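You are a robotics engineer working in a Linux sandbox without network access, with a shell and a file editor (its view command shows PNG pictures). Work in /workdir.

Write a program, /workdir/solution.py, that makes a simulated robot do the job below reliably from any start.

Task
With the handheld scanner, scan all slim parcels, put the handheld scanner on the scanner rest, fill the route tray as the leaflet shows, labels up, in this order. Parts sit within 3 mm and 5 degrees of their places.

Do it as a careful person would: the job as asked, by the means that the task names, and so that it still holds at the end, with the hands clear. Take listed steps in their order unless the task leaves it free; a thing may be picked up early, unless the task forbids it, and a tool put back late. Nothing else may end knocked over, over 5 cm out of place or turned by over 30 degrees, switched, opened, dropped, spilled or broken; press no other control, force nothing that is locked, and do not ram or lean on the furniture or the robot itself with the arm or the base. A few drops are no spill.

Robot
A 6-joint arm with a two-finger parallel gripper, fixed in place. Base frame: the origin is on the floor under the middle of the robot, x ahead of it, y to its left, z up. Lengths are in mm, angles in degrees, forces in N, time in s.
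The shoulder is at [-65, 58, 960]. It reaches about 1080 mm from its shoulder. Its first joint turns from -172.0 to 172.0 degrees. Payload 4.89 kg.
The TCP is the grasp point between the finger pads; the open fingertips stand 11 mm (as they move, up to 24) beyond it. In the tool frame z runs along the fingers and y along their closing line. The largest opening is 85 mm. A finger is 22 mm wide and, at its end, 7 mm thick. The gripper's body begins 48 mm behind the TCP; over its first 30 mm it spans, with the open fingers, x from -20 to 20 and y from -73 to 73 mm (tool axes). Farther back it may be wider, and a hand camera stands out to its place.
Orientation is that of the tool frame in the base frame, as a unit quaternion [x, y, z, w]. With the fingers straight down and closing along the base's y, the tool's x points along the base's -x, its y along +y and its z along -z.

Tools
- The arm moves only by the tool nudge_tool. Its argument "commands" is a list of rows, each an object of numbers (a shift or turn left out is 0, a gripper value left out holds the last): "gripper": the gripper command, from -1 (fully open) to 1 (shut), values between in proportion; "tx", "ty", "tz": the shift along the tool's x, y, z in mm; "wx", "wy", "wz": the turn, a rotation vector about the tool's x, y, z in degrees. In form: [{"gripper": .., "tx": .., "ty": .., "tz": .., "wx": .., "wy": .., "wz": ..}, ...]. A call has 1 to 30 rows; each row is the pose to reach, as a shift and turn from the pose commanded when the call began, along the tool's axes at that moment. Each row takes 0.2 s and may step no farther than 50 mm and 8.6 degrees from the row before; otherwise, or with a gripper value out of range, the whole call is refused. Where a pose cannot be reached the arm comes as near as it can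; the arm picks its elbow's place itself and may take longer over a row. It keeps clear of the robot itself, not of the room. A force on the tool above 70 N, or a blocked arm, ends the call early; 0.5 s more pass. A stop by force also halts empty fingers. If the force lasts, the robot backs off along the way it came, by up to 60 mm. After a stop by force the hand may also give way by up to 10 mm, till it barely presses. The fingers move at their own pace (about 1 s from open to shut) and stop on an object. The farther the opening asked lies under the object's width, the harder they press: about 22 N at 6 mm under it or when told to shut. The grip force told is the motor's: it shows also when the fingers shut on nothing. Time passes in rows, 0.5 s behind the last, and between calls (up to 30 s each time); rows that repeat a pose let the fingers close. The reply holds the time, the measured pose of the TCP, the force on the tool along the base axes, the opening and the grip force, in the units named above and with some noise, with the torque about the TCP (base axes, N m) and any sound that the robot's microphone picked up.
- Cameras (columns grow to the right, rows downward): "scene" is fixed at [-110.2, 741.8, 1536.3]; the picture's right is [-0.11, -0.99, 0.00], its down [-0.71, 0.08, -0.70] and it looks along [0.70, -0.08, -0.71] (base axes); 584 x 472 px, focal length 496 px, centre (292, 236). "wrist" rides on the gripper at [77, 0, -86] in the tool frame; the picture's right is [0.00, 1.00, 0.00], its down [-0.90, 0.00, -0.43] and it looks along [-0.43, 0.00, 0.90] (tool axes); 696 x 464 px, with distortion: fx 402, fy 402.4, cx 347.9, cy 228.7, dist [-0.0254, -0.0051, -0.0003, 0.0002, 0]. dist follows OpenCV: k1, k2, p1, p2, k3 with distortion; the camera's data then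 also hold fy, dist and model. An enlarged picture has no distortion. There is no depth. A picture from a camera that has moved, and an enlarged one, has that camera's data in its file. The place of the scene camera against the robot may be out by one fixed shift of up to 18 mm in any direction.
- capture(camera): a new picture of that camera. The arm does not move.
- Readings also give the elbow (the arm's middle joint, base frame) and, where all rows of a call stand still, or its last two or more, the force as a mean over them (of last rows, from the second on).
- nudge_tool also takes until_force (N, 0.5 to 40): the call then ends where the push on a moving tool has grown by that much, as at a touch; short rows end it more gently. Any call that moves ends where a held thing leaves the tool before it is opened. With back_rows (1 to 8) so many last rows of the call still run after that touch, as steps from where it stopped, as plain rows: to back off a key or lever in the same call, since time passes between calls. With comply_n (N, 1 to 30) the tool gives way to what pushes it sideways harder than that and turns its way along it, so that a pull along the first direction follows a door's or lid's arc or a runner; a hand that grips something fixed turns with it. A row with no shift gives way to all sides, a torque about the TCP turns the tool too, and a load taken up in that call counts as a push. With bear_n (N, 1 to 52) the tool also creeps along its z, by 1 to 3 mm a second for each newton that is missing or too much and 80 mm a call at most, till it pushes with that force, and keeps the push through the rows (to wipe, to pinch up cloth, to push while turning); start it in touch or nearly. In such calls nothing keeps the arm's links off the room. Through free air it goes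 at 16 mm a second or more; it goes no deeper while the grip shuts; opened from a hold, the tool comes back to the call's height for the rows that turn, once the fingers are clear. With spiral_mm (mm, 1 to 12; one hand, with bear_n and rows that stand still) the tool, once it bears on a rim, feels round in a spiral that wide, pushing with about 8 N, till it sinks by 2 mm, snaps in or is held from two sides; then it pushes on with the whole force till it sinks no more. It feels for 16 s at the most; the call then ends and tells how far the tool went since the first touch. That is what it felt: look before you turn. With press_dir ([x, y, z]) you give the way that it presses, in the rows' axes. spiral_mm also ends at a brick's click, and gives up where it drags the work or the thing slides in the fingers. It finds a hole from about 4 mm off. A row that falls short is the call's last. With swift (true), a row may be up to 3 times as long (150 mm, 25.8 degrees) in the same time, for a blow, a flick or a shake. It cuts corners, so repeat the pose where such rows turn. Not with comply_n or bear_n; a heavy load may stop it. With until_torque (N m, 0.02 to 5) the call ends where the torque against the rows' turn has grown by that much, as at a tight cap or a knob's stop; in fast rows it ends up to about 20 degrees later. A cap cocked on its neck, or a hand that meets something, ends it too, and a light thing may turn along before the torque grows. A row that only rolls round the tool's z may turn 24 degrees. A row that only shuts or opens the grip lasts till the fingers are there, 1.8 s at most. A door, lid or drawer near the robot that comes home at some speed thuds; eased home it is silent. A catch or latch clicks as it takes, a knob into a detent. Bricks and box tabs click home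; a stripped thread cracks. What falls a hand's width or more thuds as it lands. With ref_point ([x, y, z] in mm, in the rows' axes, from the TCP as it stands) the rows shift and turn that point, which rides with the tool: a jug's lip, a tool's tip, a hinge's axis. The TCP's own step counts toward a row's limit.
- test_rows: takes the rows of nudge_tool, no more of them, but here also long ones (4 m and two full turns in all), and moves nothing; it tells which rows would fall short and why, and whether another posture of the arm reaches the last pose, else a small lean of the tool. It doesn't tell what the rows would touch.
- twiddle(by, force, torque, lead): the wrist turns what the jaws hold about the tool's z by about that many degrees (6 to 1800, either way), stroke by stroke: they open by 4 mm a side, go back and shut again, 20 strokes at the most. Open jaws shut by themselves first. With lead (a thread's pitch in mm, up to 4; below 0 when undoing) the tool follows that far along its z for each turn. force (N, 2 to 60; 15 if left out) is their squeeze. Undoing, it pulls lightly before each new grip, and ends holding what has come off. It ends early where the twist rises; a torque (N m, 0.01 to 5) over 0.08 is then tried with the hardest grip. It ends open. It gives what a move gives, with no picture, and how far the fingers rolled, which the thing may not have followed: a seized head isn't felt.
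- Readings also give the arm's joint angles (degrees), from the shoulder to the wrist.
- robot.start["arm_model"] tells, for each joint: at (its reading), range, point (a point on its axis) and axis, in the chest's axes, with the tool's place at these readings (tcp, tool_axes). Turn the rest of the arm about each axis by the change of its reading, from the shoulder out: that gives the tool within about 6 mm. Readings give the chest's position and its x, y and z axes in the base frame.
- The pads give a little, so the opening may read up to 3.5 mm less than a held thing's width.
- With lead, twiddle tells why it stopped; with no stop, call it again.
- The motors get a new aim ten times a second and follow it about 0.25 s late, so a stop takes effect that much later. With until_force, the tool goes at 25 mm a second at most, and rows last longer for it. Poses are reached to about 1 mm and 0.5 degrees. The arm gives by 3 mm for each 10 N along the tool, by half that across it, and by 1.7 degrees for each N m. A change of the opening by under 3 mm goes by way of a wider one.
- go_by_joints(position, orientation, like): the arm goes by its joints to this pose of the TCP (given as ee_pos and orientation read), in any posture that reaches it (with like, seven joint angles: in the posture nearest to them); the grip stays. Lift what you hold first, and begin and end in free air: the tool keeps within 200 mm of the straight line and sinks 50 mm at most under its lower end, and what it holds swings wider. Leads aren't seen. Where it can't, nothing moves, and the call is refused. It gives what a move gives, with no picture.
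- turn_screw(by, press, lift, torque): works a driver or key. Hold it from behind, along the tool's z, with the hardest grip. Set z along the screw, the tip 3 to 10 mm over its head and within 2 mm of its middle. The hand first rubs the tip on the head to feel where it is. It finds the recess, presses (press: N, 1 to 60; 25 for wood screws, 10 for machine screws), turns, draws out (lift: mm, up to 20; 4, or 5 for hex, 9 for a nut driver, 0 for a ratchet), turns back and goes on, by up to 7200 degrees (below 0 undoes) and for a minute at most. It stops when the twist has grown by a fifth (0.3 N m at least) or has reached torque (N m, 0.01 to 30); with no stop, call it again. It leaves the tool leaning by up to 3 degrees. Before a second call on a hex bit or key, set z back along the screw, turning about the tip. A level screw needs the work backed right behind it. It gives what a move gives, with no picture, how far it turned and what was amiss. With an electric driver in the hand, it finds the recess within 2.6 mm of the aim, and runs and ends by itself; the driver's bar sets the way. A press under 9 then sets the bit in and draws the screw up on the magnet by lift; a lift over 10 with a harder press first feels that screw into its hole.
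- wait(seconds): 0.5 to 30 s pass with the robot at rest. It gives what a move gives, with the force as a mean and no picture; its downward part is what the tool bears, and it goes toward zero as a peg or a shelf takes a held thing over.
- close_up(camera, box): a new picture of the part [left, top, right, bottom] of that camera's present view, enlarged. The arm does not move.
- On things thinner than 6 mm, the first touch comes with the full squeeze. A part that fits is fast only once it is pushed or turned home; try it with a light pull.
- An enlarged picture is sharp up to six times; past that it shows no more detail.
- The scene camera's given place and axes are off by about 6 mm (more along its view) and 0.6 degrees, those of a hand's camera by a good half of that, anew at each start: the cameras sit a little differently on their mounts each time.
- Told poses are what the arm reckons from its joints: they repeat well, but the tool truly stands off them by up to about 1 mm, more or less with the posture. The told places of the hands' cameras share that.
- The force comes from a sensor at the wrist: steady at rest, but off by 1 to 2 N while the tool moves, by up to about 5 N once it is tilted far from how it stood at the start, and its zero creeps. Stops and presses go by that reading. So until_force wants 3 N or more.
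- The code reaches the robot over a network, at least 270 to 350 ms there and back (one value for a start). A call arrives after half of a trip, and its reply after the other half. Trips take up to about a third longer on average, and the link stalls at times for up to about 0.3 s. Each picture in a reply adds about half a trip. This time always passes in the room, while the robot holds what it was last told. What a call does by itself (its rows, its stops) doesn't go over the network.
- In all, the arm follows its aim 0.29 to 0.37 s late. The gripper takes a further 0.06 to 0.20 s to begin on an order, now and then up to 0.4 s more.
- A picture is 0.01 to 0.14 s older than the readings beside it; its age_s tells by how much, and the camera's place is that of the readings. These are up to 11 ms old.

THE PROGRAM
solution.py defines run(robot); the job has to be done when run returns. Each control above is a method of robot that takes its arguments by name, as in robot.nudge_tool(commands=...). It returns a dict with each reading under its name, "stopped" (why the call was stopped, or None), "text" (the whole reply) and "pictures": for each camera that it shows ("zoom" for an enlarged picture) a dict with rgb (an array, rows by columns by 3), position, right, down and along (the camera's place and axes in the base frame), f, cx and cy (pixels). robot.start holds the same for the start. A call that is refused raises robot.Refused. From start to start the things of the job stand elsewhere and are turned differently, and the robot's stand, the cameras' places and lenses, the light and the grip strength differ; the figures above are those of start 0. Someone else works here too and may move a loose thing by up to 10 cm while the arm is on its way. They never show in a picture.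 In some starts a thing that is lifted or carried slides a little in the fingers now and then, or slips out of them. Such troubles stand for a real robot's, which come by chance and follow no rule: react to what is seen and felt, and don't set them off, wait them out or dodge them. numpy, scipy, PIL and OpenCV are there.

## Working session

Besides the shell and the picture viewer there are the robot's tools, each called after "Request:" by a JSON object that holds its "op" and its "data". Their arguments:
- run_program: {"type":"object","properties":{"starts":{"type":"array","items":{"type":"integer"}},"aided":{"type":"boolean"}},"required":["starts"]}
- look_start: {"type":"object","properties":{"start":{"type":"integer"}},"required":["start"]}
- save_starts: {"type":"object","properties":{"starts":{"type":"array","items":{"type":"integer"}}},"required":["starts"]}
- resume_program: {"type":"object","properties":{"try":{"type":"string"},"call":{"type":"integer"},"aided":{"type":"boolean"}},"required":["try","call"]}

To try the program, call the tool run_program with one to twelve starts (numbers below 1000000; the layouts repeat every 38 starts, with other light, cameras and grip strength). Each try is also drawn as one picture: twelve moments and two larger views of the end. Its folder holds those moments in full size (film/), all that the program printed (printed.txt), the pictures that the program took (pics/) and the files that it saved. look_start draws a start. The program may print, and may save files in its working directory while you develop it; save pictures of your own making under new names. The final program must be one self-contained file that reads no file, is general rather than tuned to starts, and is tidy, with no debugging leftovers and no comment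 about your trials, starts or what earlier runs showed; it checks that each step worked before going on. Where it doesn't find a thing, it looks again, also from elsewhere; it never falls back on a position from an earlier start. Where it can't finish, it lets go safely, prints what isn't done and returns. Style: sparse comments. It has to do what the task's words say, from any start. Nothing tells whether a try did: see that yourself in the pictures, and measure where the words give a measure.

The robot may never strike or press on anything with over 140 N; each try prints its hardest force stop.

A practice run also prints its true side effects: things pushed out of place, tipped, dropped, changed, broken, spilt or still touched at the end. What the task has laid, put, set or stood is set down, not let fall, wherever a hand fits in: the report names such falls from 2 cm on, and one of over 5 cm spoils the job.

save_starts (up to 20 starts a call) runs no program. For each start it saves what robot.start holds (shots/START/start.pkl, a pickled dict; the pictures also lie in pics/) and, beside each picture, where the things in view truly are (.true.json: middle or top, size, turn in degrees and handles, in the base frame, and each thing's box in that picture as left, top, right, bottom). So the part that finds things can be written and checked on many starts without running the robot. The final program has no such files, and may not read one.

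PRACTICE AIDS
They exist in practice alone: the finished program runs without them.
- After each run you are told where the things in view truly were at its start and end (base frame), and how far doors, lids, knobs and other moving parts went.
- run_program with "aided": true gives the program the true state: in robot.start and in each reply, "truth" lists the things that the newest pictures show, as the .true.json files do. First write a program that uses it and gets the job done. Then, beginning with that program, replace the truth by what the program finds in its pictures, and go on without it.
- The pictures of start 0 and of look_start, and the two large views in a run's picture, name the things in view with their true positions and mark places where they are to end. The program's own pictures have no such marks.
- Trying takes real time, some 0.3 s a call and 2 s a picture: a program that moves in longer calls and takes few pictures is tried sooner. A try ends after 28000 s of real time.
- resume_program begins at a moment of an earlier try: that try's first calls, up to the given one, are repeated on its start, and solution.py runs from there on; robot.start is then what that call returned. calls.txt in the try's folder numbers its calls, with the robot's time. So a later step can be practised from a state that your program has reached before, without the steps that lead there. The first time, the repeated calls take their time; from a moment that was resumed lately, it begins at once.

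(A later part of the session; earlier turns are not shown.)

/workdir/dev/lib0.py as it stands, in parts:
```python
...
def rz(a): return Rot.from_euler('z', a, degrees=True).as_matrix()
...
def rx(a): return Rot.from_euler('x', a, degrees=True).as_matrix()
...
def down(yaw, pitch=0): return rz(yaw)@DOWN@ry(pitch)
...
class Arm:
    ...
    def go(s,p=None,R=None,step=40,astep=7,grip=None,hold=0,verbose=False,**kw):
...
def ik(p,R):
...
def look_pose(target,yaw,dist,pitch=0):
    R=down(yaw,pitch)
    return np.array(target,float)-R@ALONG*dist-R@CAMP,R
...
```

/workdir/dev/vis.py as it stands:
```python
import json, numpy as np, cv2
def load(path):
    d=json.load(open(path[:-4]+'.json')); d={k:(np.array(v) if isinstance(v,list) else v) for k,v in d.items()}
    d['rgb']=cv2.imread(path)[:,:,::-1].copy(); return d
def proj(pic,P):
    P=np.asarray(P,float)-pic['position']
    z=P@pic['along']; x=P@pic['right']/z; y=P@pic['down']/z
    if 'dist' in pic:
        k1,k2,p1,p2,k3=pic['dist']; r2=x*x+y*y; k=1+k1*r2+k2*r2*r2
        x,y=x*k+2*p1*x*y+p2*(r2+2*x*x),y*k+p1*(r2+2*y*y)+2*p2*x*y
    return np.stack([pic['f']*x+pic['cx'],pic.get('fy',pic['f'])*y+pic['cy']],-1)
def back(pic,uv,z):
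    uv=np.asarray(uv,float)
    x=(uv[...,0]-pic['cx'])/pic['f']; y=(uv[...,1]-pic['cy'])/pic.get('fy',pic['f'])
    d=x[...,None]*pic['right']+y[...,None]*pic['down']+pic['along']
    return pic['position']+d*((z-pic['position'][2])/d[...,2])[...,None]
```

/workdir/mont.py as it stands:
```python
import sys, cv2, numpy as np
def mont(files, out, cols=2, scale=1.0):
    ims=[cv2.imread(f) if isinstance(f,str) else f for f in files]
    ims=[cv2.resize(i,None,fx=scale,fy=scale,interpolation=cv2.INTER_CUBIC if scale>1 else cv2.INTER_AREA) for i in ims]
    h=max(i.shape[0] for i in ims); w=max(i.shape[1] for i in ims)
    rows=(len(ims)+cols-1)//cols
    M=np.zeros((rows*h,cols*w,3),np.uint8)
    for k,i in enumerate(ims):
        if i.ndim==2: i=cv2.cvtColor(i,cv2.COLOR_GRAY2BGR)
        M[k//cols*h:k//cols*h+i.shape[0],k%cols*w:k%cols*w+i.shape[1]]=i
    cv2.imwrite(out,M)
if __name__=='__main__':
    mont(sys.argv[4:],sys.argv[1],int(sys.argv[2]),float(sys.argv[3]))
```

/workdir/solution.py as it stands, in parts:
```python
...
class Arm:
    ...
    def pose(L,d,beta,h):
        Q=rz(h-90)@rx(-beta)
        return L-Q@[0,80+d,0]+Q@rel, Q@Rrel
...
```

View /workdir/tmp/a.png

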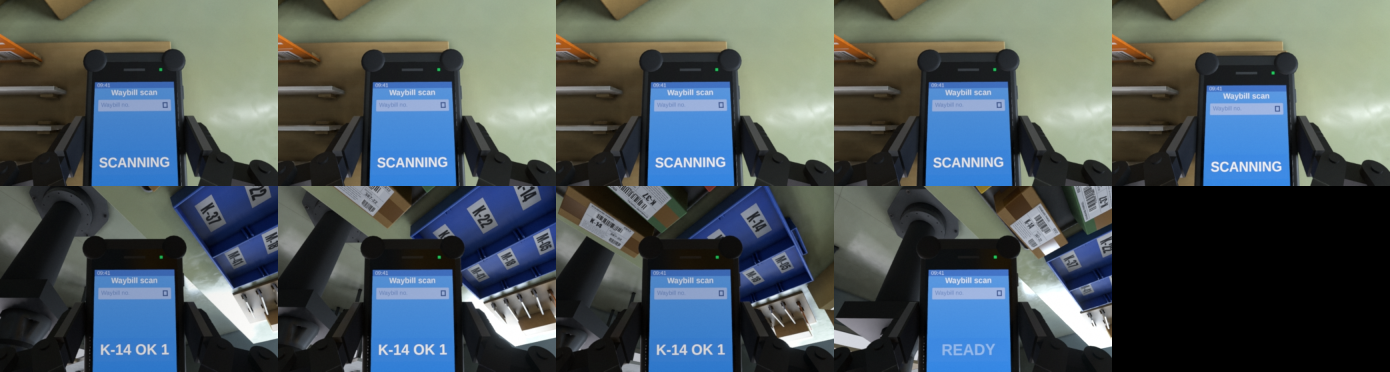

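```bash
cd /workdir
cat > dev/e1.py <<'EOF'
def run(robot):
    a=Arm(robot)
    T=np.array([665,335,753.]); TR=rz(-49)
    def view(target,yaw,dist,pitch=0,zoom=None):
        p,R=look_pose(target,yaw,dist,pitch)
        j,D=ik(p,R)
        if D>810 or abs(j[5])>174 or p[2]<860: print('skip',target,yaw,j,D,p); return
        r=a.go(p,R); 
        r=robot.capture(camera='wrist')
        for z in zoom or []: robot.close_up(camera='wrist',box=z)
        return r
    Z=[[233,100,463,253]]
    view(T+TR@[0,-50,0],-139,380,20)
    for x,y in ((-72,-60),(72,-60),(72,30),(-72,30),(0,90)):
        view(T+TR@[x,y,0],-139,260,25,[[174,60,522,292]])
    view(T+TR@[0,-70,0],-139,330,45)
    view(T+TR@[50,0,0],-49,380,0)
    view(T+TR@[0,50,0],-49,250,10,[[174,60,522,292]])
    view(T+TR@[0,50,0],41,380,0)
    view(T+TR@[-50,0,0],131,380,20)
    view(T+TR@[-50,0,0],131,300,40)
    P=[[421,460,812],[450,688,806],[486,517,816],[321,575,808],[550,574,810],[385,631,814]]
    view([410,600,810],131,350,20)
    view([480,550,810],-49,350,0)
    for p in P: view(p,-100,230,25,[[218,142,478,315]])
    view([800,100,790],-100,330,15)
    view([800,40,790],-142,330,20,[[174,60,522,292]])
    view([920,-45,830],-142,230,25,[[174,60,522,292]])
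    view([900,-25,830],-52,280,0,[[174,60,522,292]])
    view([850,20,790],38,330,-10,[[174,60,522,292]])
EOF
cat dev/lib0.py dev/e1.py > solution.py
```

```text
(no output)
```

Request:
{"op": "run_program", "data": {"starts": [5]}}

```text
start 5: the program ran to its end; ended at 94 s after 66 calls; force stops 0; side effects: none; picture: runs/010_start5/film.png
truly, at the start (base frame, mm): handheld scanner middle [920.0, -45.0, 820.0], turned -52.0 degrees; scanner rest top [920.0, -45.0, 810.0], turned -52.0 degrees; slim parcel middle [421.0, 460.0, 783.0], turned -46.0 degrees; slim parcel middle [450.0, 688.0, 780.0], turned -51.0 degrees; slim parcel middle [486.0, 517.0, 785.0], turned 129.0 degrees; slim parcel middle [321.0, 575.0, 781.0], turned -52.0 degrees; slim parcel middle [550.0, 574.0, 782.0], turned -47.0 degrees; slim parcel middle [385.0, 631.0, 784.0], turned 134.0 degrees; white divider middle [778.0, 34.0, 774.0], turned -52.0 degrees; white divider middle [809.0, 59.0, 774.0], turned -52.0 degrees; white divider middle [841.0, 83.0, 774.0], turned -52.0 degrees; white divider middle [872.0, 108.0, 774.0], turned -52.0 degrees; orange route card middle [903.0, 133.0, 796.0], turned -52.0 degrees; blue route tray middle [665.0, 335.0, 768.0], turned -49.0 degrees; front scan key middle [874.0, -82.0, 829.0], slid to -0.0 (shut 0.0, open 1.0); left scan key middle [907.0, -8.0, 820.0], slid to -0.0 (shut 0.0, open 1.0)
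truly, at the end (base frame, mm): handheld scanner middle [920.0, -45.0, 820.0], turned -52.0 degrees; scanner rest top [920.0, -45.0, 810.0], turned -52.0 degrees; slim parcel middle [421.0, 460.0, 783.0], turned -46.0 degrees; slim parcel middle [450.0, 688.0, 780.0], turned -51.0 degrees; slim parcel middle [486.0, 517.0, 785.0], turned 129.0 degrees; slim parcel middle [321.0, 575.0, 781.0], turned -52.0 degrees; slim parcel middle [550.0, 574.0, 782.0], turned -47.0 degrees; slim parcel middle [385.0, 631.0, 784.0], turned 134.0 degrees; white divider middle [778.0, 34.0, 774.0], turned -52.0 degrees; white divider middle [809.0, 59.0, 774.0], turned -52.0 degrees; white divider middle [841.0, 83.0, 774.0], turned -52.0 degrees; white divider middle [872.0, 108.0, 774.0], turned -52.0 degrees; orange route card middle [903.0, 133.0, 796.0], turned -52.0 degrees; front scan key middle [874.0, -82.0, 829.0], slid to -0.0 (shut 0.0, open 1.0); left scan key middle [907.0, -8.0, 820.0], slid to -0.0 (shut 0.0, open 1.0); wooden parts stand middle [878.0, 36.0, 780.0], turned -52.0 degrees
truly, parts that move: front scan key slides from 0 (shut) to 1 (open) mm: -0 at the start, -0 to -0 on the way, -0 at the end; left scan key slides from 0 (shut) to 1 (open) mm: -0 at the start, -0 to -0 on the way, -0 at the end; right scan key slides from 0 (shut) to 1 (open) mm: -0 at the start, -0 to -0 on the way, -0 at the end
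```

```bash
cd /workdir; cd runs/010*/pics; ls *.png | tr '\n' ' '; python3 /workdir/mont.py /workdir/tmp/a.png 6 0.45 $(ls *wrist.png | tail -n +2)
```

```text
000_scene.png 000_wrist.png 002_wrist.png 005_wrist.png 006_zoom.png 009_wrist.png 010_zoom.png 012_wrist.png 013_zoom.png 016_wrist.png 017_zoom.png 019_wrist.png 020_zoom.png 023_wrist.png 025_wrist.png 028_wrist.png 029_zoom.png 031_wrist.png 034_wrist.png 037_wrist.png 039_wrist.png 042_wrist.png 044_wrist.png 045_zoom.png 048_wrist.png 049_zoom.png 051_wrist.png 052_zoom.png 055_wrist.png 056_zoom.png 058_wrist.png 059_zoom.png 062_wrist.png 063_zoom.png 066_wrist.png 068_wrist.png 069_zoom.png 072_wrist.png 073_zoom.png 075_wrist.png 077_zoom.png 079_wrist.png 081_zoom.png 
```

View /workdir/tmp/a.png

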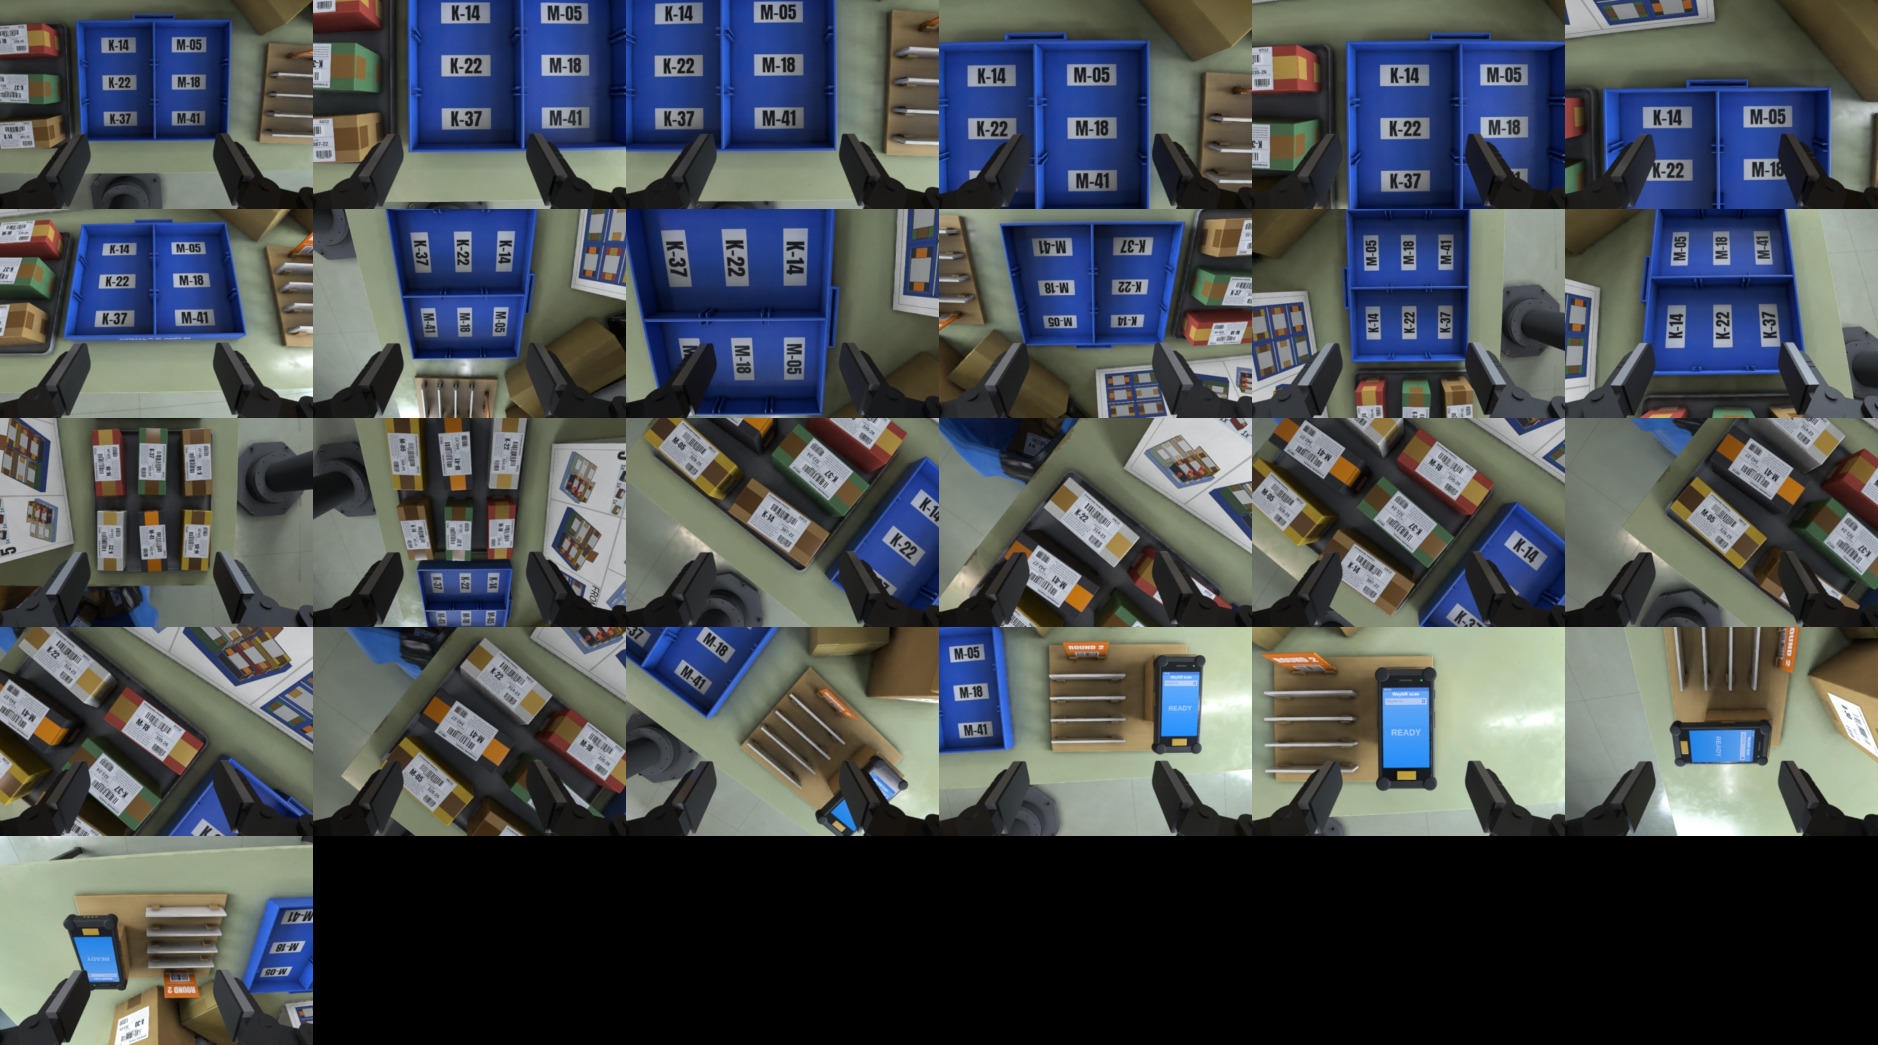

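```bash
cd /workdir; cat > dev/v0.py <<'EOF'
import numpy as np, cv2, json, glob
from scipy.spatial.transform import Rotation as Rot
from scipy.optimize import least_squares
from scipy.ndimage import gaussian_filter1d
np.set_printoptions(precision=2,suppress=True,linewidth=200)
def load(path):
    d=json.load(open(path[:-4]+'.json')); d={k:(np.array(v) if isinstance(v,list) else v) for k,v in d.items()}
    d['rgb']=cv2.imread(path)[:,:,::-1].copy(); return d
def frame(x=0,y=0,z=0,yaw=0):
    T=np.eye(4); T[:3,:3]=Rot.from_euler('z',yaw,degrees=True).as_matrix(); T[:3,3]=x,y,z; return T
def twist(v):
    T=np.eye(4); T[:3,:3]=Rot.from_rotvec(v[3:],degrees=True).as_matrix(); T[:3,3]=v[:3]; return T
def apply(T,P): return np.asarray(P,float)@T[:3,:3].T+T[:3,3]
class View:
    def __init__(s,pic,fix=np.eye(4)):
        s.rgb=pic['rgb'].astype(np.float32)
        s.told=np.eye(4); s.told[:3,:3]=Rot.from_matrix(np.column_stack([pic['right'],pic['down'],pic['along']])).as_matrix(); s.told[:3,3]=pic['position']
        s.f=np.array([pic['f'],pic.get('fy',pic['f'])]); s.c=np.array([pic['cx'],pic['cy']]); s.dist=pic.get('dist',np.zeros(5)); s.T=s.told@fix
    def project(s,P,T=None):
        T=s.T if T is None else T
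        Q=(P-T[:3,3])@T[:3,:3]; z=np.maximum(Q[...,2],1); x,y=Q[...,0]/z,Q[...,1]/z
        k1,k2,p1,p2,_=s.dist; r2=np.minimum(x*x+y*y,2); k=1+k1*r2+k2*r2*r2
        return np.stack([x*k+2*p1*x*y+p2*(r2+2*x*x),y*k+p1*(r2+2*y*y)+2*p2*x*y],-1)*s.f+s.c
    def sample(s,P,interp=cv2.INTER_CUBIC):
        uv=s.project(P).astype(np.float32)
        return cv2.remap(s.rgb,uv[...,0],uv[...,1],interp)
    def ortho(s,T,hx,hy,res):
        X,Y=np.meshgrid(np.arange(-hx,hx+1e-6,res),-np.arange(-hy,hy+1e-6,res))
        return s.sample(apply(T,np.stack([X,Y,0*X],-1)))
def rect(cx,cy,z,w,h,step=3,inset=2):
    P=[];N=[]
    for n,half,other in (((1,0),w/2,h/2),((-1,0),w/2,h/2),((0,1),h/2,w/2),((0,-1),h/2,w/2)):
        for t in np.linspace(-other+inset,other-inset,int(2*other/step)):
            P.append([cx+n[0]*half-n[1]*t,cy+n[1]*half+n[0]*t,z]); N.append([n[0],n[1],0])
    return np.array(P),np.array(N,float)
def edges(v,T,P,N,w,reach,minstep=15):
    W=apply(T,P); D=N@T[:3,:3].T
    scale=np.median(np.linalg.norm(v.project(W+D)-v.project(W),axis=1))
    ds=0.25/scale; t=np.arange(-int(reach/ds)-8,int(reach/ds)+9)*ds
    prof=v.sample(W[:,None]+t[None,:,None]*D[:,None])@np.array(w,np.float32)
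    g=-gaussian_filter1d(prof,3,axis=1,order=1)[:,7:-7]; t=t[7:-7]
    k=g[:,1:-1].argmax(1)+1; i=np.arange(len(k)); a,b,c=g[i,k-1],g[i,k],g[i,k+1]
    off=t[k]+ds*0.5*(a-c)/np.minimum(a-2*b+c,-1e-6)
    uv=v.project(W+off[:,None]*D); h,wd=v.rgb.shape[:2]
    ok=(b*10>minstep)&(b>=a)&(b>=c)&(uv[:,0]>4)&(uv[:,1]>4)&(uv[:,0]<wd-5)&(uv[:,1]<h-5)
    E=np.cross([0,0,1.],N)@T[:3,:3].T
    e=v.project(W+E)-v.project(W); n=np.stack([e[:,1],-e[:,0]],1); n/=np.linalg.norm(n,axis=1)[:,None]
    return ok,uv,n
EOF
cat > dev/t.py <<'EOF'
exec(open('dev/v0.py').read())
D='runs/010_start5/pics/'
files=[D+f'{k:03d}_wrist.png' for k in (2,5,9,12,16,19,23,25,28,31,34,37)]+[D+f'{k:03d}_zoom.png' for k in (6,10,13,17,20,29)]
V=[View(load(f)) for f in files]
def model(g):
    R=[rect(sx*g[0],y*g[1],0,67,32) for sx in (-1,1) for y in (-1,0,1)]
    P=np.vstack([r[0] for r in R]); N=np.vstack([r[1] for r in R])
    return P+N*[(g[2]-67)/2,(g[3]-32)/2,0],N
def solve(V,x,free):
  for it,reach in enumerate((9,4,2,1.5)):
    obs=[]
    for v in V:
        v.T=v.told@twist(x[:6]); obs.append(edges(v,frame(*x[6:10]),*model(x[10:14]),[1,0,0],reach))
    def res(y):
        xx=x.copy(); xx[free]=y
        W=apply(frame(*xx[6:10]),model(xx[10:14])[0]); F=twist(xx[:6])
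        return np.concatenate([((v.project(W[ok],v.told@F)+xx[14:16]*(1 if len(v.dist) and v.dist[0] else 1)-uv[ok])*n[ok]).sum(1)*402/v.f[0] for v,(ok,uv,n) in zip(V,obs)])
    r=least_squares(res,x[free],loss='cauchy',f_scale=0.3 if it else 1); x[free]=r.x
  print(x,np.median(np.abs(r.fun)))
  return x
x0=np.r_[np.zeros(6),665,335,753,-49,72,79,67,32,0,0]
x=solve(V[:12],x0.copy(),list(range(14)))
solve(V[12:],x.copy(),list(range(14)))
x=solve(V,x.copy(),list(range(14)))
np.save('tmp/x5.npy',x)
for v in V:
    P,N=model(x[10:14]); y=x[6:10].copy()
    ok,uv,n=edges(v,frame(*y),P,N,[1,0,0],1.5)
    r=least_squares(lambda q:((v.project(apply(frame(*q),P[ok]))-uv[ok])*n[ok]).sum(1),y,loss='cauchy',f_scale=.3); print(r.x-y,ok.sum(),np.median(np.abs(r.fun)).round(3))
EOF
python3 dev/t.py
```

```text
[  3.05   0.08  -1.6    0.18   0.27   0.26 661.   330.48 755.99 -48.7   71.96  76.03  70.41  30.5    0.     0.  ] 0.18151964178451632
[ 30.16 -27.9  203.66   0.39   0.07   0.26 698.85 327.49 550.98 -48.7   71.83  75.98  70.08  30.21   0.     0.  ] 0.06309451827788475
[  2.75  -0.13  -1.58   0.15   0.32   0.26 661.01 330.53 755.97 -48.7   71.95  76.03  70.34  30.46   0.     0.  ] 0.19807442589547644
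[-0.19  0.03 -0.13  0.02] 384 0.12
[-0.14 -0.   -0.05  0.02] 384 0.118
[-0.12  0.46 -0.53  0.02] 362 0.109
[-0.11  0.12  0.02 -0.  ] 330 0.088
[ 0.14 -0.    0.28 -0.  ] 335 0.098
[-0.02  0.23  0.19 -0.05] 223 0.071
[-0.02  0.19 -0.24  0.02] 384 0.144
[ 0.14 -0.14  0.37  0.01] 384 0.089
[0.19 0.05 0.03 0.03] 347 0.074
[-0.23 -0.1  -0.34  0.05] 384 0.099
[ 0.22 -0.38  0.36  0.01] 384 0.09
[ 0.29 -0.12  0.67  0.03] 383 0.098
[-0.06 -0.16 -0.46 -0.  ] 156 0.21
[-0.19  0.2  -0.41  0.  ] 128 0.109
[-0.21 -0.08 -0.16 -0.  ] 98 0.134
[-0.03 -0.3   0.21 -0.01] 122 0.206
[ 0.05 -0.39 -0.95 -0.01] 118 0.141
[ 0.31  0.13  0.05 -0.06] 120 0.405
```

```bash
cd /workdir; cat > dev/t.py <<'EOF'
exec(open('dev/v0.py').read())
D='runs/010_start5/pics/'
x=np.load('tmp/x5.npy')
# pixel convention: compare zoom and plain picture of the same pose
for a,b in ((5,6),(9,10),(12,13),(16,17),(19,20),(28,29),(44,45),(72,73)):
    va=View(load(D+f'{a:03d}_wrist.png')); vb=View(load(D+f'{b:03d}_zoom.png'))
    u,v=np.meshgrid(np.arange(vb.rgb.shape[1]),np.arange(vb.rgb.shape[0]))
    d=np.stack([(u-vb.c[0])/vb.f[0],(v-vb.c[1])/vb.f[1],np.ones(u.shape)],-1)*300
    A=va.sample(apply(va.T,d)).mean(2); B=cv2.GaussianBlur(vb.rgb.mean(2),(0,0),1.2)
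    cc,W=cv2.findTransformECC(B,A,np.eye(2,3,dtype=np.float32),cv2.MOTION_AFFINE)
    c=np.array([348,230,1]); print(vb.f/402,vb.rgb.shape,(W@c-c[:2]),W[:,:2].ravel()*1000)
EOF
python3 dev/t.py
```

```text
[1.97 1.97] (460, 696, 3) [-0.97 -0.33] [999.58   0.12  -0.28 999.44]
[1.97 1.97] (460, 696, 3) [-0.91 -0.68] [1000.32   -0.06    0.32  999.53]
[1.97 1.97] (460, 696, 3) [-0.05 -0.69] [1000.94   -0.06    0.7  1000.26]
[1.97 1.97] (460, 696, 3) [-0.55 -0.48] [999.75   0.03  -0.53 998.63]
[1.97 1.97] (460, 696, 3) [-1.07 -0.44] [1000.18    1.2     0.11  998.78]
[1.97 1.97] (460, 696, 3) [-0.5  -0.14] [1000.38   -0.08    0.21  999.18]
[2.65 2.65] (460, 696, 3) [-1.14 -0.87] [1000.53    1.73    0.38 1000.31]
[1.97 1.97] (460, 696, 3) [-0.37 -0.77] [1001.1    -0.15    0.07 1000.89]
```

```bash
cd /workdir; sed -i "s/s.c=np.array(\[pic\['cx'\],pic\['cy'\]\]);/s.c=np.array([pic['cx'],pic['cy']])-0.5;/" dev/v0.py; cat >> dev/v0.py <<'EOF'
def grid(im,hx,hy,res,step=10,gain=1.0):
    im=np.clip(im*gain,0,255).astype(np.uint8)[:,:,::-1].copy()
    for x in np.arange(-(hx//step)*step,hx+1e-6,step):
        for y in np.arange(-(hy//step)*step,hy+1e-6,step):
            cv2.circle(im,(int(round((x+hx)/res)),int(round((hy-y)/res))),1,(0,0,255) if x and y else (0,255,0),-1)
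    return im
import sys; sys.path.insert(0,'/workdir')
from mont import mont
EOF
cat > dev/cal5.py <<'EOF'
exec(open('dev/v0.py').read())
D='runs/010_start5/pics/'
files=[D+f'{k:03d}_wrist.png' for k in (2,5,9,12,16,19,23,25,28,31,34,37)]+[D+f'{k:03d}_zoom.png' for k in (6,10,13,17,20,29)]
V=[View(load(f)) for f in files]
def model(g):
    R=[rect(sx*g[0],y*g[1],0,67,32) for sx in (-1,1) for y in (-1,0,1)]
    P=np.vstack([r[0] for r in R]); N=np.vstack([r[1] for r in R])
    return P+N*[(g[2]-67)/2,(g[3]-32)/2,0],N
def solve(V,x,free):
  for it,reach in enumerate((4,2,1.5)):
    obs=[]
    for v in V:
        v.T=v.told@twist(x[:6]); obs.append(edges(v,frame(*x[6:10]),*model(x[10:14]),[1,0,0],reach))
    def res(y):
        xx=x.copy(); xx[free]=y
        W=apply(frame(*xx[6:10]),model(xx[10:14])[0]); F=twist(xx[:6])
        return np.concatenate([((v.project(W[ok],v.told@F)-uv[ok])*n[ok]).sum(1)*402/v.f[0] for v,(ok,uv,n) in zip(V,obs)])
    r=least_squares(res,x[free],loss='cauchy',f_scale=0.3 if it else 1); x[free]=r.x
  print(x,np.median(np.abs(r.fun)))
  return x
x=solve(V,np.load('tmp/x5.npy'),list(range(14))); np.save('tmp/x5.npy',x)
F=twist(x[:6]); T=frame(x[6],x[7],786,x[9])
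ims=[]
for k,c in ((6,(-110,-38)),(6,(-30,-38)),(13,(30,38)),(13,(115,38)),(20,(-20,112)),(29,(10,95))):
    v=View(load(D+f'{k:03d}_zoom.png'),F)
    ims.append(grid(v.ortho(T@frame(*c),40,25,0.14),40,25,0.14,5,1.6))
mont(ims,'tmp/a.png',3)
EOF
python3 dev/cal5.py
```

```text
[  2.75  -0.09  -1.51   0.22   0.25   0.25 660.99 330.55 755.96 -48.69  71.96  76.03  70.34  30.43   0.     0.  ] 0.18172128249769615
```

View /workdir/tmp/a.png

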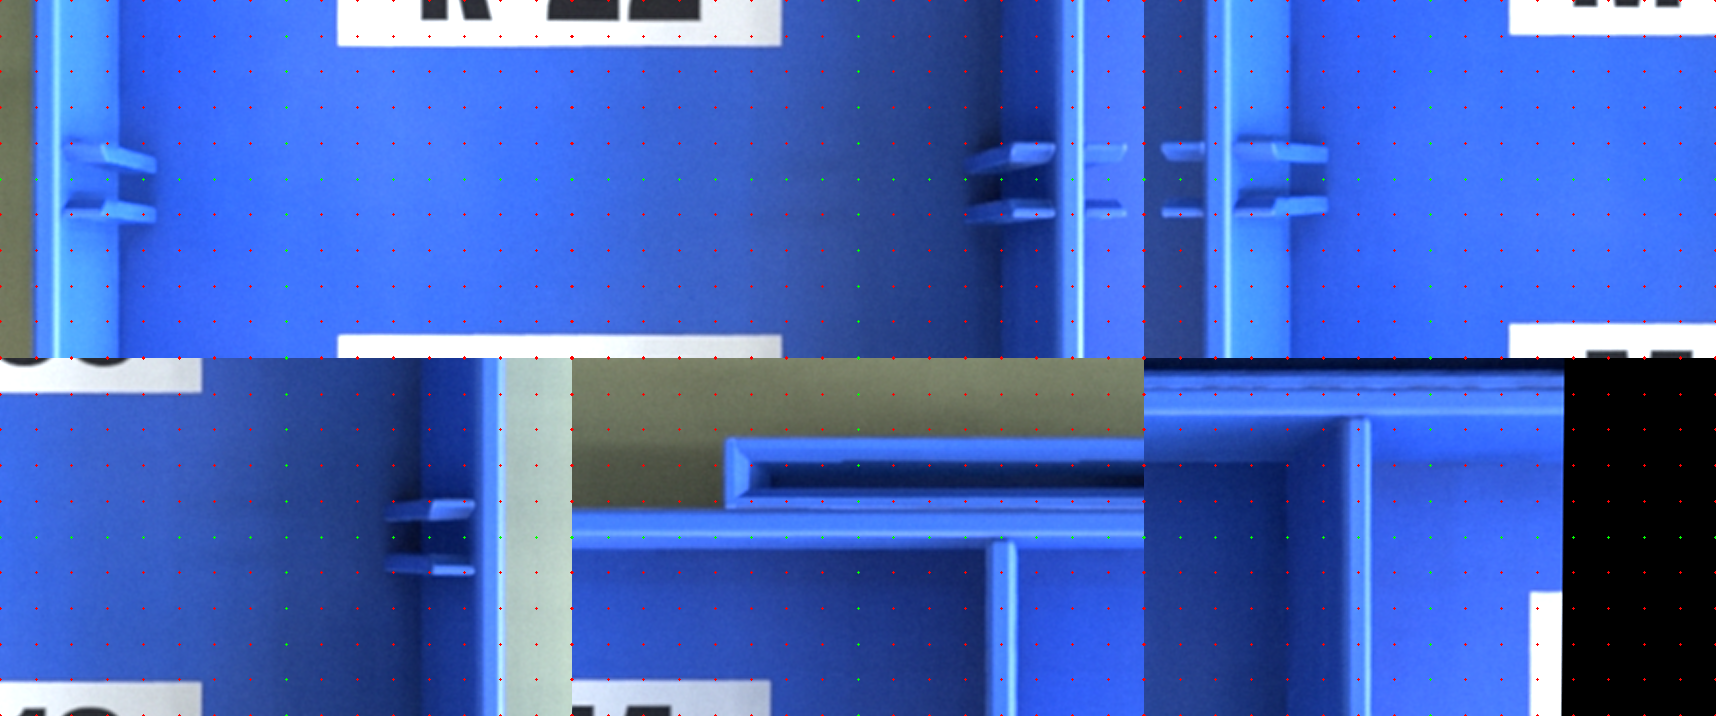

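```bash
cd /workdir
cat > dev/t.py <<'EOF'
exec(open('dev/v0.py').read())
D='runs/010_start5/pics/'
x=np.load('tmp/x5.npy'); F=twist(x[:6])
P=[[421,460,812,-46],[450,688,806,-51],[486,517,816,129],[321,575,808,-52],[550,574,810,-47],[385,631,814,134]]
ims=[]
for k,p in zip((45,49,52,56,59,63),P):
    v=View(load(D+f'{k:03d}_zoom.png'),F)
    ims.append(grid(v.ortho(frame(*p),70,35,0.25),70,35,0.25,10,1.3))
mont(ims,'tmp/a.png',3)
S=frame(920,-45,0,-52)
ims=[grid(View(load(D+'072_wrist.png'),F).ortho(S@frame(0,0,829),60,100,0.3),60,100,0.3,10,1.3),
grid(View(load(D+'068_wrist.png'),F).ortho(S@frame(-150,17,789),90,100,0.3),90,100,0.3,10,1.3),
grid(View(load(D+'068_wrist.png'),F).ortho(S@frame(-150,97,834),60,100,0.3),60,100,0.3,10,1.3)]
cv2.imwrite('tmp/b.png',np.hstack(ims))
EOF
python3 dev/t.py
```

```text
(no output)
```

View /workdir/tmp/a.png

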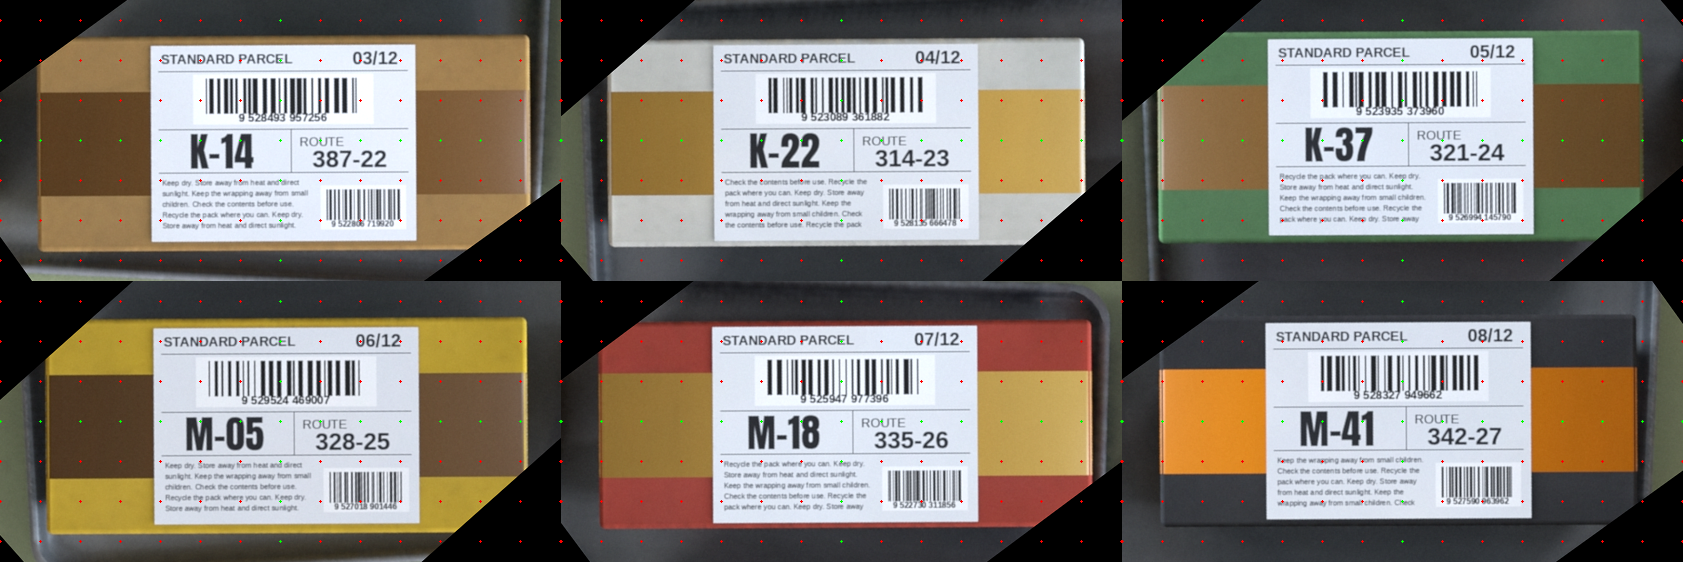

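View /workdir/tmp/b.png

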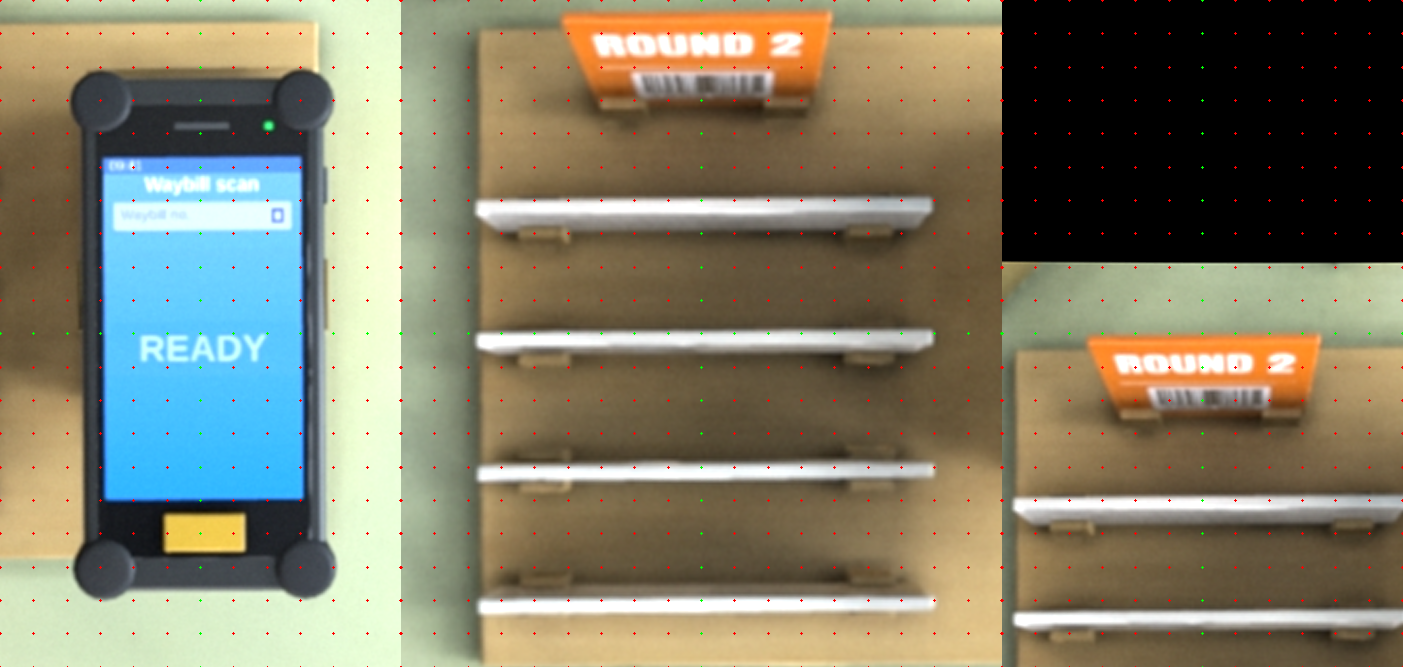

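```bash
cd /workdir
cat > dev/e1.py <<'EOF'
def run(robot):
    a=Arm(robot)
    c=np.array([921,-45,820.]); yaw=-52
    parcels=np.array([[421,460,812],[450,688,806],[486,517,816],[321,575,808],[550,574,810],[385,631,814.]])
    S=rz(yaw); rel=np.array([0,13,10.5]); Rrel=down(-90,35)
    g=c+S@rel; R=S@Rrel
    def shot():
        im=robot.capture(camera='wrist')['pictures']['wrist']['rgb'][385:455,240:450,0].astype(np.float32)
        return (im-im.mean())/im.std()
    def pose(L,d,beta,h,off=0):
        Q=rz(h-90)@rx(-beta); w=L-Q@[0,d,0]; Q=Q@rz(off)
        return w-Q@[0,80,0]+Q@rel, Q@Rrel
    def trial(name,pre,seq):
        a.go(g,step=5); a.go(grip=1,hold=1); a.go(g+[0,0,70]); ref=shot()
        a.go(*pre,step=48)
        for label,ps in seq:
            a.go(*ps,step=48); s=(shot()*ref).mean()
            if s<0.8: print(name,'read at',label,round(s,2)); break
        else: print(name,'no read')
        a.go(a.p+[0,0,40]); a.go(g+[0,0,90],R,step=48); a.go(g+[0,0,5]); a.go(g,step=3); a.go(grip=-1,hold=1)
    trial('incidence',pose(parcels[0]+[0,0,80],110,0,70),[(b,pose(parcels[0],110,b,70)) for b in (15,20,25,30,35,40,45,50,55)])
    trial('range',pose(parcels[3]+[0,0,380],300,0,100),[(d,pose(parcels[3],d,55,100)) for d in (500,450,400,350,300,250,200,150)])
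    trial('cone',pose(parcels[0]+[0,0,80],110,0,110,50),[(o,pose(parcels[0],110,55,131,o)) for o in (45,35,30,25,20,15,10,5)])
    trial('near',pose(parcels[2]+[0,0,100],50,0,90),[(d,pose(parcels[2],d,50,90)) for d in (25,35,45,55,70,90)])
    trial('card',(g+S@[-150,-100,70],R),[(d,pose(c+S@[-150,97,-40],d,25,38)) for d in (200,150,120)])
EOF
cat dev/lib0.py dev/e1.py > solution.py
```

```text
(no output)
```

Request:
{"op": "resume_program", "data": {"try": "008_start5", "call": 4, "aided": true}}

```text
start 5: the program ran to its end; ended at 162 s after 94 calls; force stops 0; side effects: none; picture: runs/011_start5/film.png
truly, at the start (base frame, mm): handheld scanner middle [920.0, -45.0, 820.0], turned -52.0 degrees; scanner rest top [920.0, -45.0, 810.0], turned -52.0 degrees; slim parcel middle [421.0, 460.0, 783.0], turned -46.0 degrees; slim parcel middle [450.0, 688.0, 780.0], turned -51.0 degrees; slim parcel middle [486.0, 517.0, 785.0], turned 129.0 degrees; slim parcel middle [321.0, 575.0, 781.0], turned -52.0 degrees; slim parcel middle [550.0, 574.0, 782.0], turned -47.0 degrees; slim parcel middle [385.0, 631.0, 784.0], turned 134.0 degrees; white divider middle [778.0, 34.0, 774.0], turned -52.0 degrees; white divider middle [809.0, 59.0, 774.0], turned -52.0 degrees; white divider middle [841.0, 83.0, 774.0], turned -52.0 degrees; white divider middle [872.0, 108.0, 774.0], turned -52.0 degrees; orange route card middle [903.0, 133.0, 796.0], turned -52.0 degrees; blue route tray middle [665.0, 335.0, 768.0], turned -49.0 degrees; front scan key middle [874.0, -82.0, 829.0], slid to -0.0 (shut 0.0, open 1.0); left scan key middle [907.0, -8.0, 820.0], slid to -0.0 (shut 0.0, open 1.0)
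truly, at the end (base frame, mm): handheld scanner middle [921.0, -44.0, 820.0], turned -52.0 degrees; scanner rest top [921.0, -45.0, 810.0], turned -52.0 degrees; slim parcel middle [421.0, 460.0, 783.0], turned -46.0 degrees; slim parcel middle [450.0, 688.0, 780.0], turned -51.0 degrees; slim parcel middle [486.0, 517.0, 785.0], turned 129.0 degrees; slim parcel middle [321.0, 575.0, 781.0], turned -52.0 degrees; slim parcel middle [550.0, 574.0, 782.0], turned -47.0 degrees; slim parcel middle [385.0, 631.0, 784.0], turned 134.0 degrees; white divider middle [778.0, 34.0, 774.0], turned -52.0 degrees; white divider middle [809.0, 59.0, 774.0], turned -52.0 degrees; white divider middle [841.0, 83.0, 774.0], turned -52.0 degrees; white divider middle [872.0, 108.0, 774.0], turned -52.0 degrees; orange route card middle [904.0, 133.0, 796.0], turned -52.0 degrees; right scan key middle [954.0, -66.0, 820.0], slid to -0.0 (shut 0.0, open 1.0); left scan key middle [908.0, -8.0, 820.0], slid to -0.0 (shut 0.0, open 1.0); scanner power key middle [981.0, -46.0, 820.0], slid to -0.0 (shut 0.0, open 1.0)
truly, parts that move: front scan key slides from 0 (shut) to 1 (open) mm: -0 at the start, -0 to -0 on the way, -0 at the end; left scan key slides from 0 (shut) to 1 (open) mm: -0 at the start, -0 to 1.2 on the way, -0 at the end; scanner power key slides from 0 (shut) to 1 (open) mm: -0 at the start, -0 to -0 on the way, -0 at the end; right scan key slides from 0 (shut) to 1 (open) mm: -0 at the start, -0 to -0 on the way, -0 at the end
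    14.0 ['heard: click, click']
incidence read at 35 0.52
    45.7 ['heard: click, click']
range read at 400 0.53
    75.1 ['heard: click, click']
cone read at 10 0.54
    111.0 ['heard: click, click']
near read at 90 0.54
    146.4 ['heard: click, click, click, click']
card read at 200 0.56
```

```bash
cd /workdir; cd runs/011*/pics; python3 - <<'EOF'
import glob,cv2,sys
sys.path.insert(0,'/workdir')
from mont import mont
ims=[]
for f in sorted(glob.glob('*wrist.png')):
    im=cv2.imread(f)[360:464,220:470].copy(); cv2.putText(im,f[:3],(2,14),0,0.5,(0,0,255),1); ims.append(im)
mont(ims,'/workdir/tmp/a.png',8,0.7)
EOF
```

```text
(no output)
```

View /workdir/tmp/a.png

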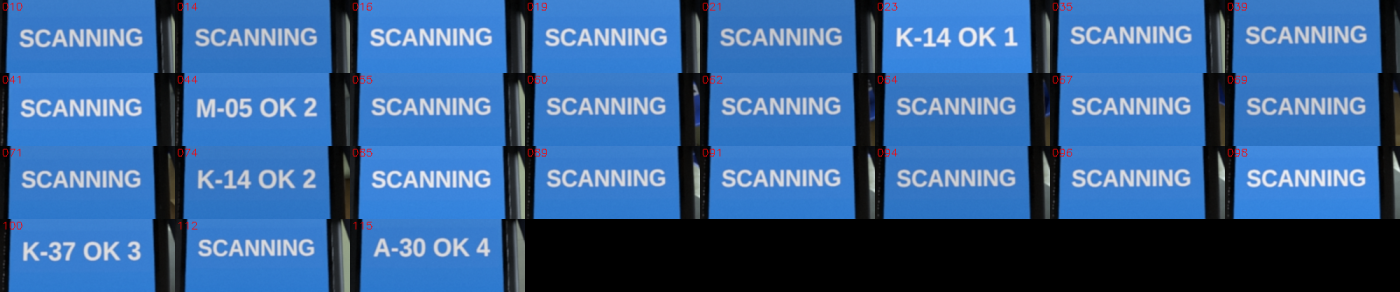

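```bash
cd /workdir
cat > dev/t.py <<'EOF'
exec(open('dev/v0.py').read())
import pickle
ims=[]
D='runs/010_start5/pics/'
x=np.load('tmp/x5.npy'); F=twist(x[:6])
# square parcel in start 0: (1039,440,839) yaw -15; inbound tray (400,822); in start 5 inbound (435,574)
c=np.array([1039+35.4,440-247.5,839])
v=View(load(D+'075_wrist.png'),F)
for dy in (-80,-90,-100):
    T=frame(*c,-15)@twist([0,dy,0,90,0,0])
    ims.append(grid(v.ortho(T,130,110,0.5),130,110,0.5,20))
for s,off in ((7,(35.4,-106)),(11,(0,-141.4)),(14,(70.7,-141.4))):
    v=View(load(f'shots/{s}/pics/000_scene.png'))
    T=frame(1039+off[0],440+off[1],839,-15)@twist([0,-90,0,90,0,0])
    ims.append(grid(v.ortho(T,130,110,0.5),130,110,0.5,20))
mont(ims,'tmp/a.png',3,0.9)
EOF
python3 dev/t.py; grep -h -o '"name": "square parcel[^}]*}' -r runs/*/pics/*.json shots | head -3
```

```text
(no output)
```

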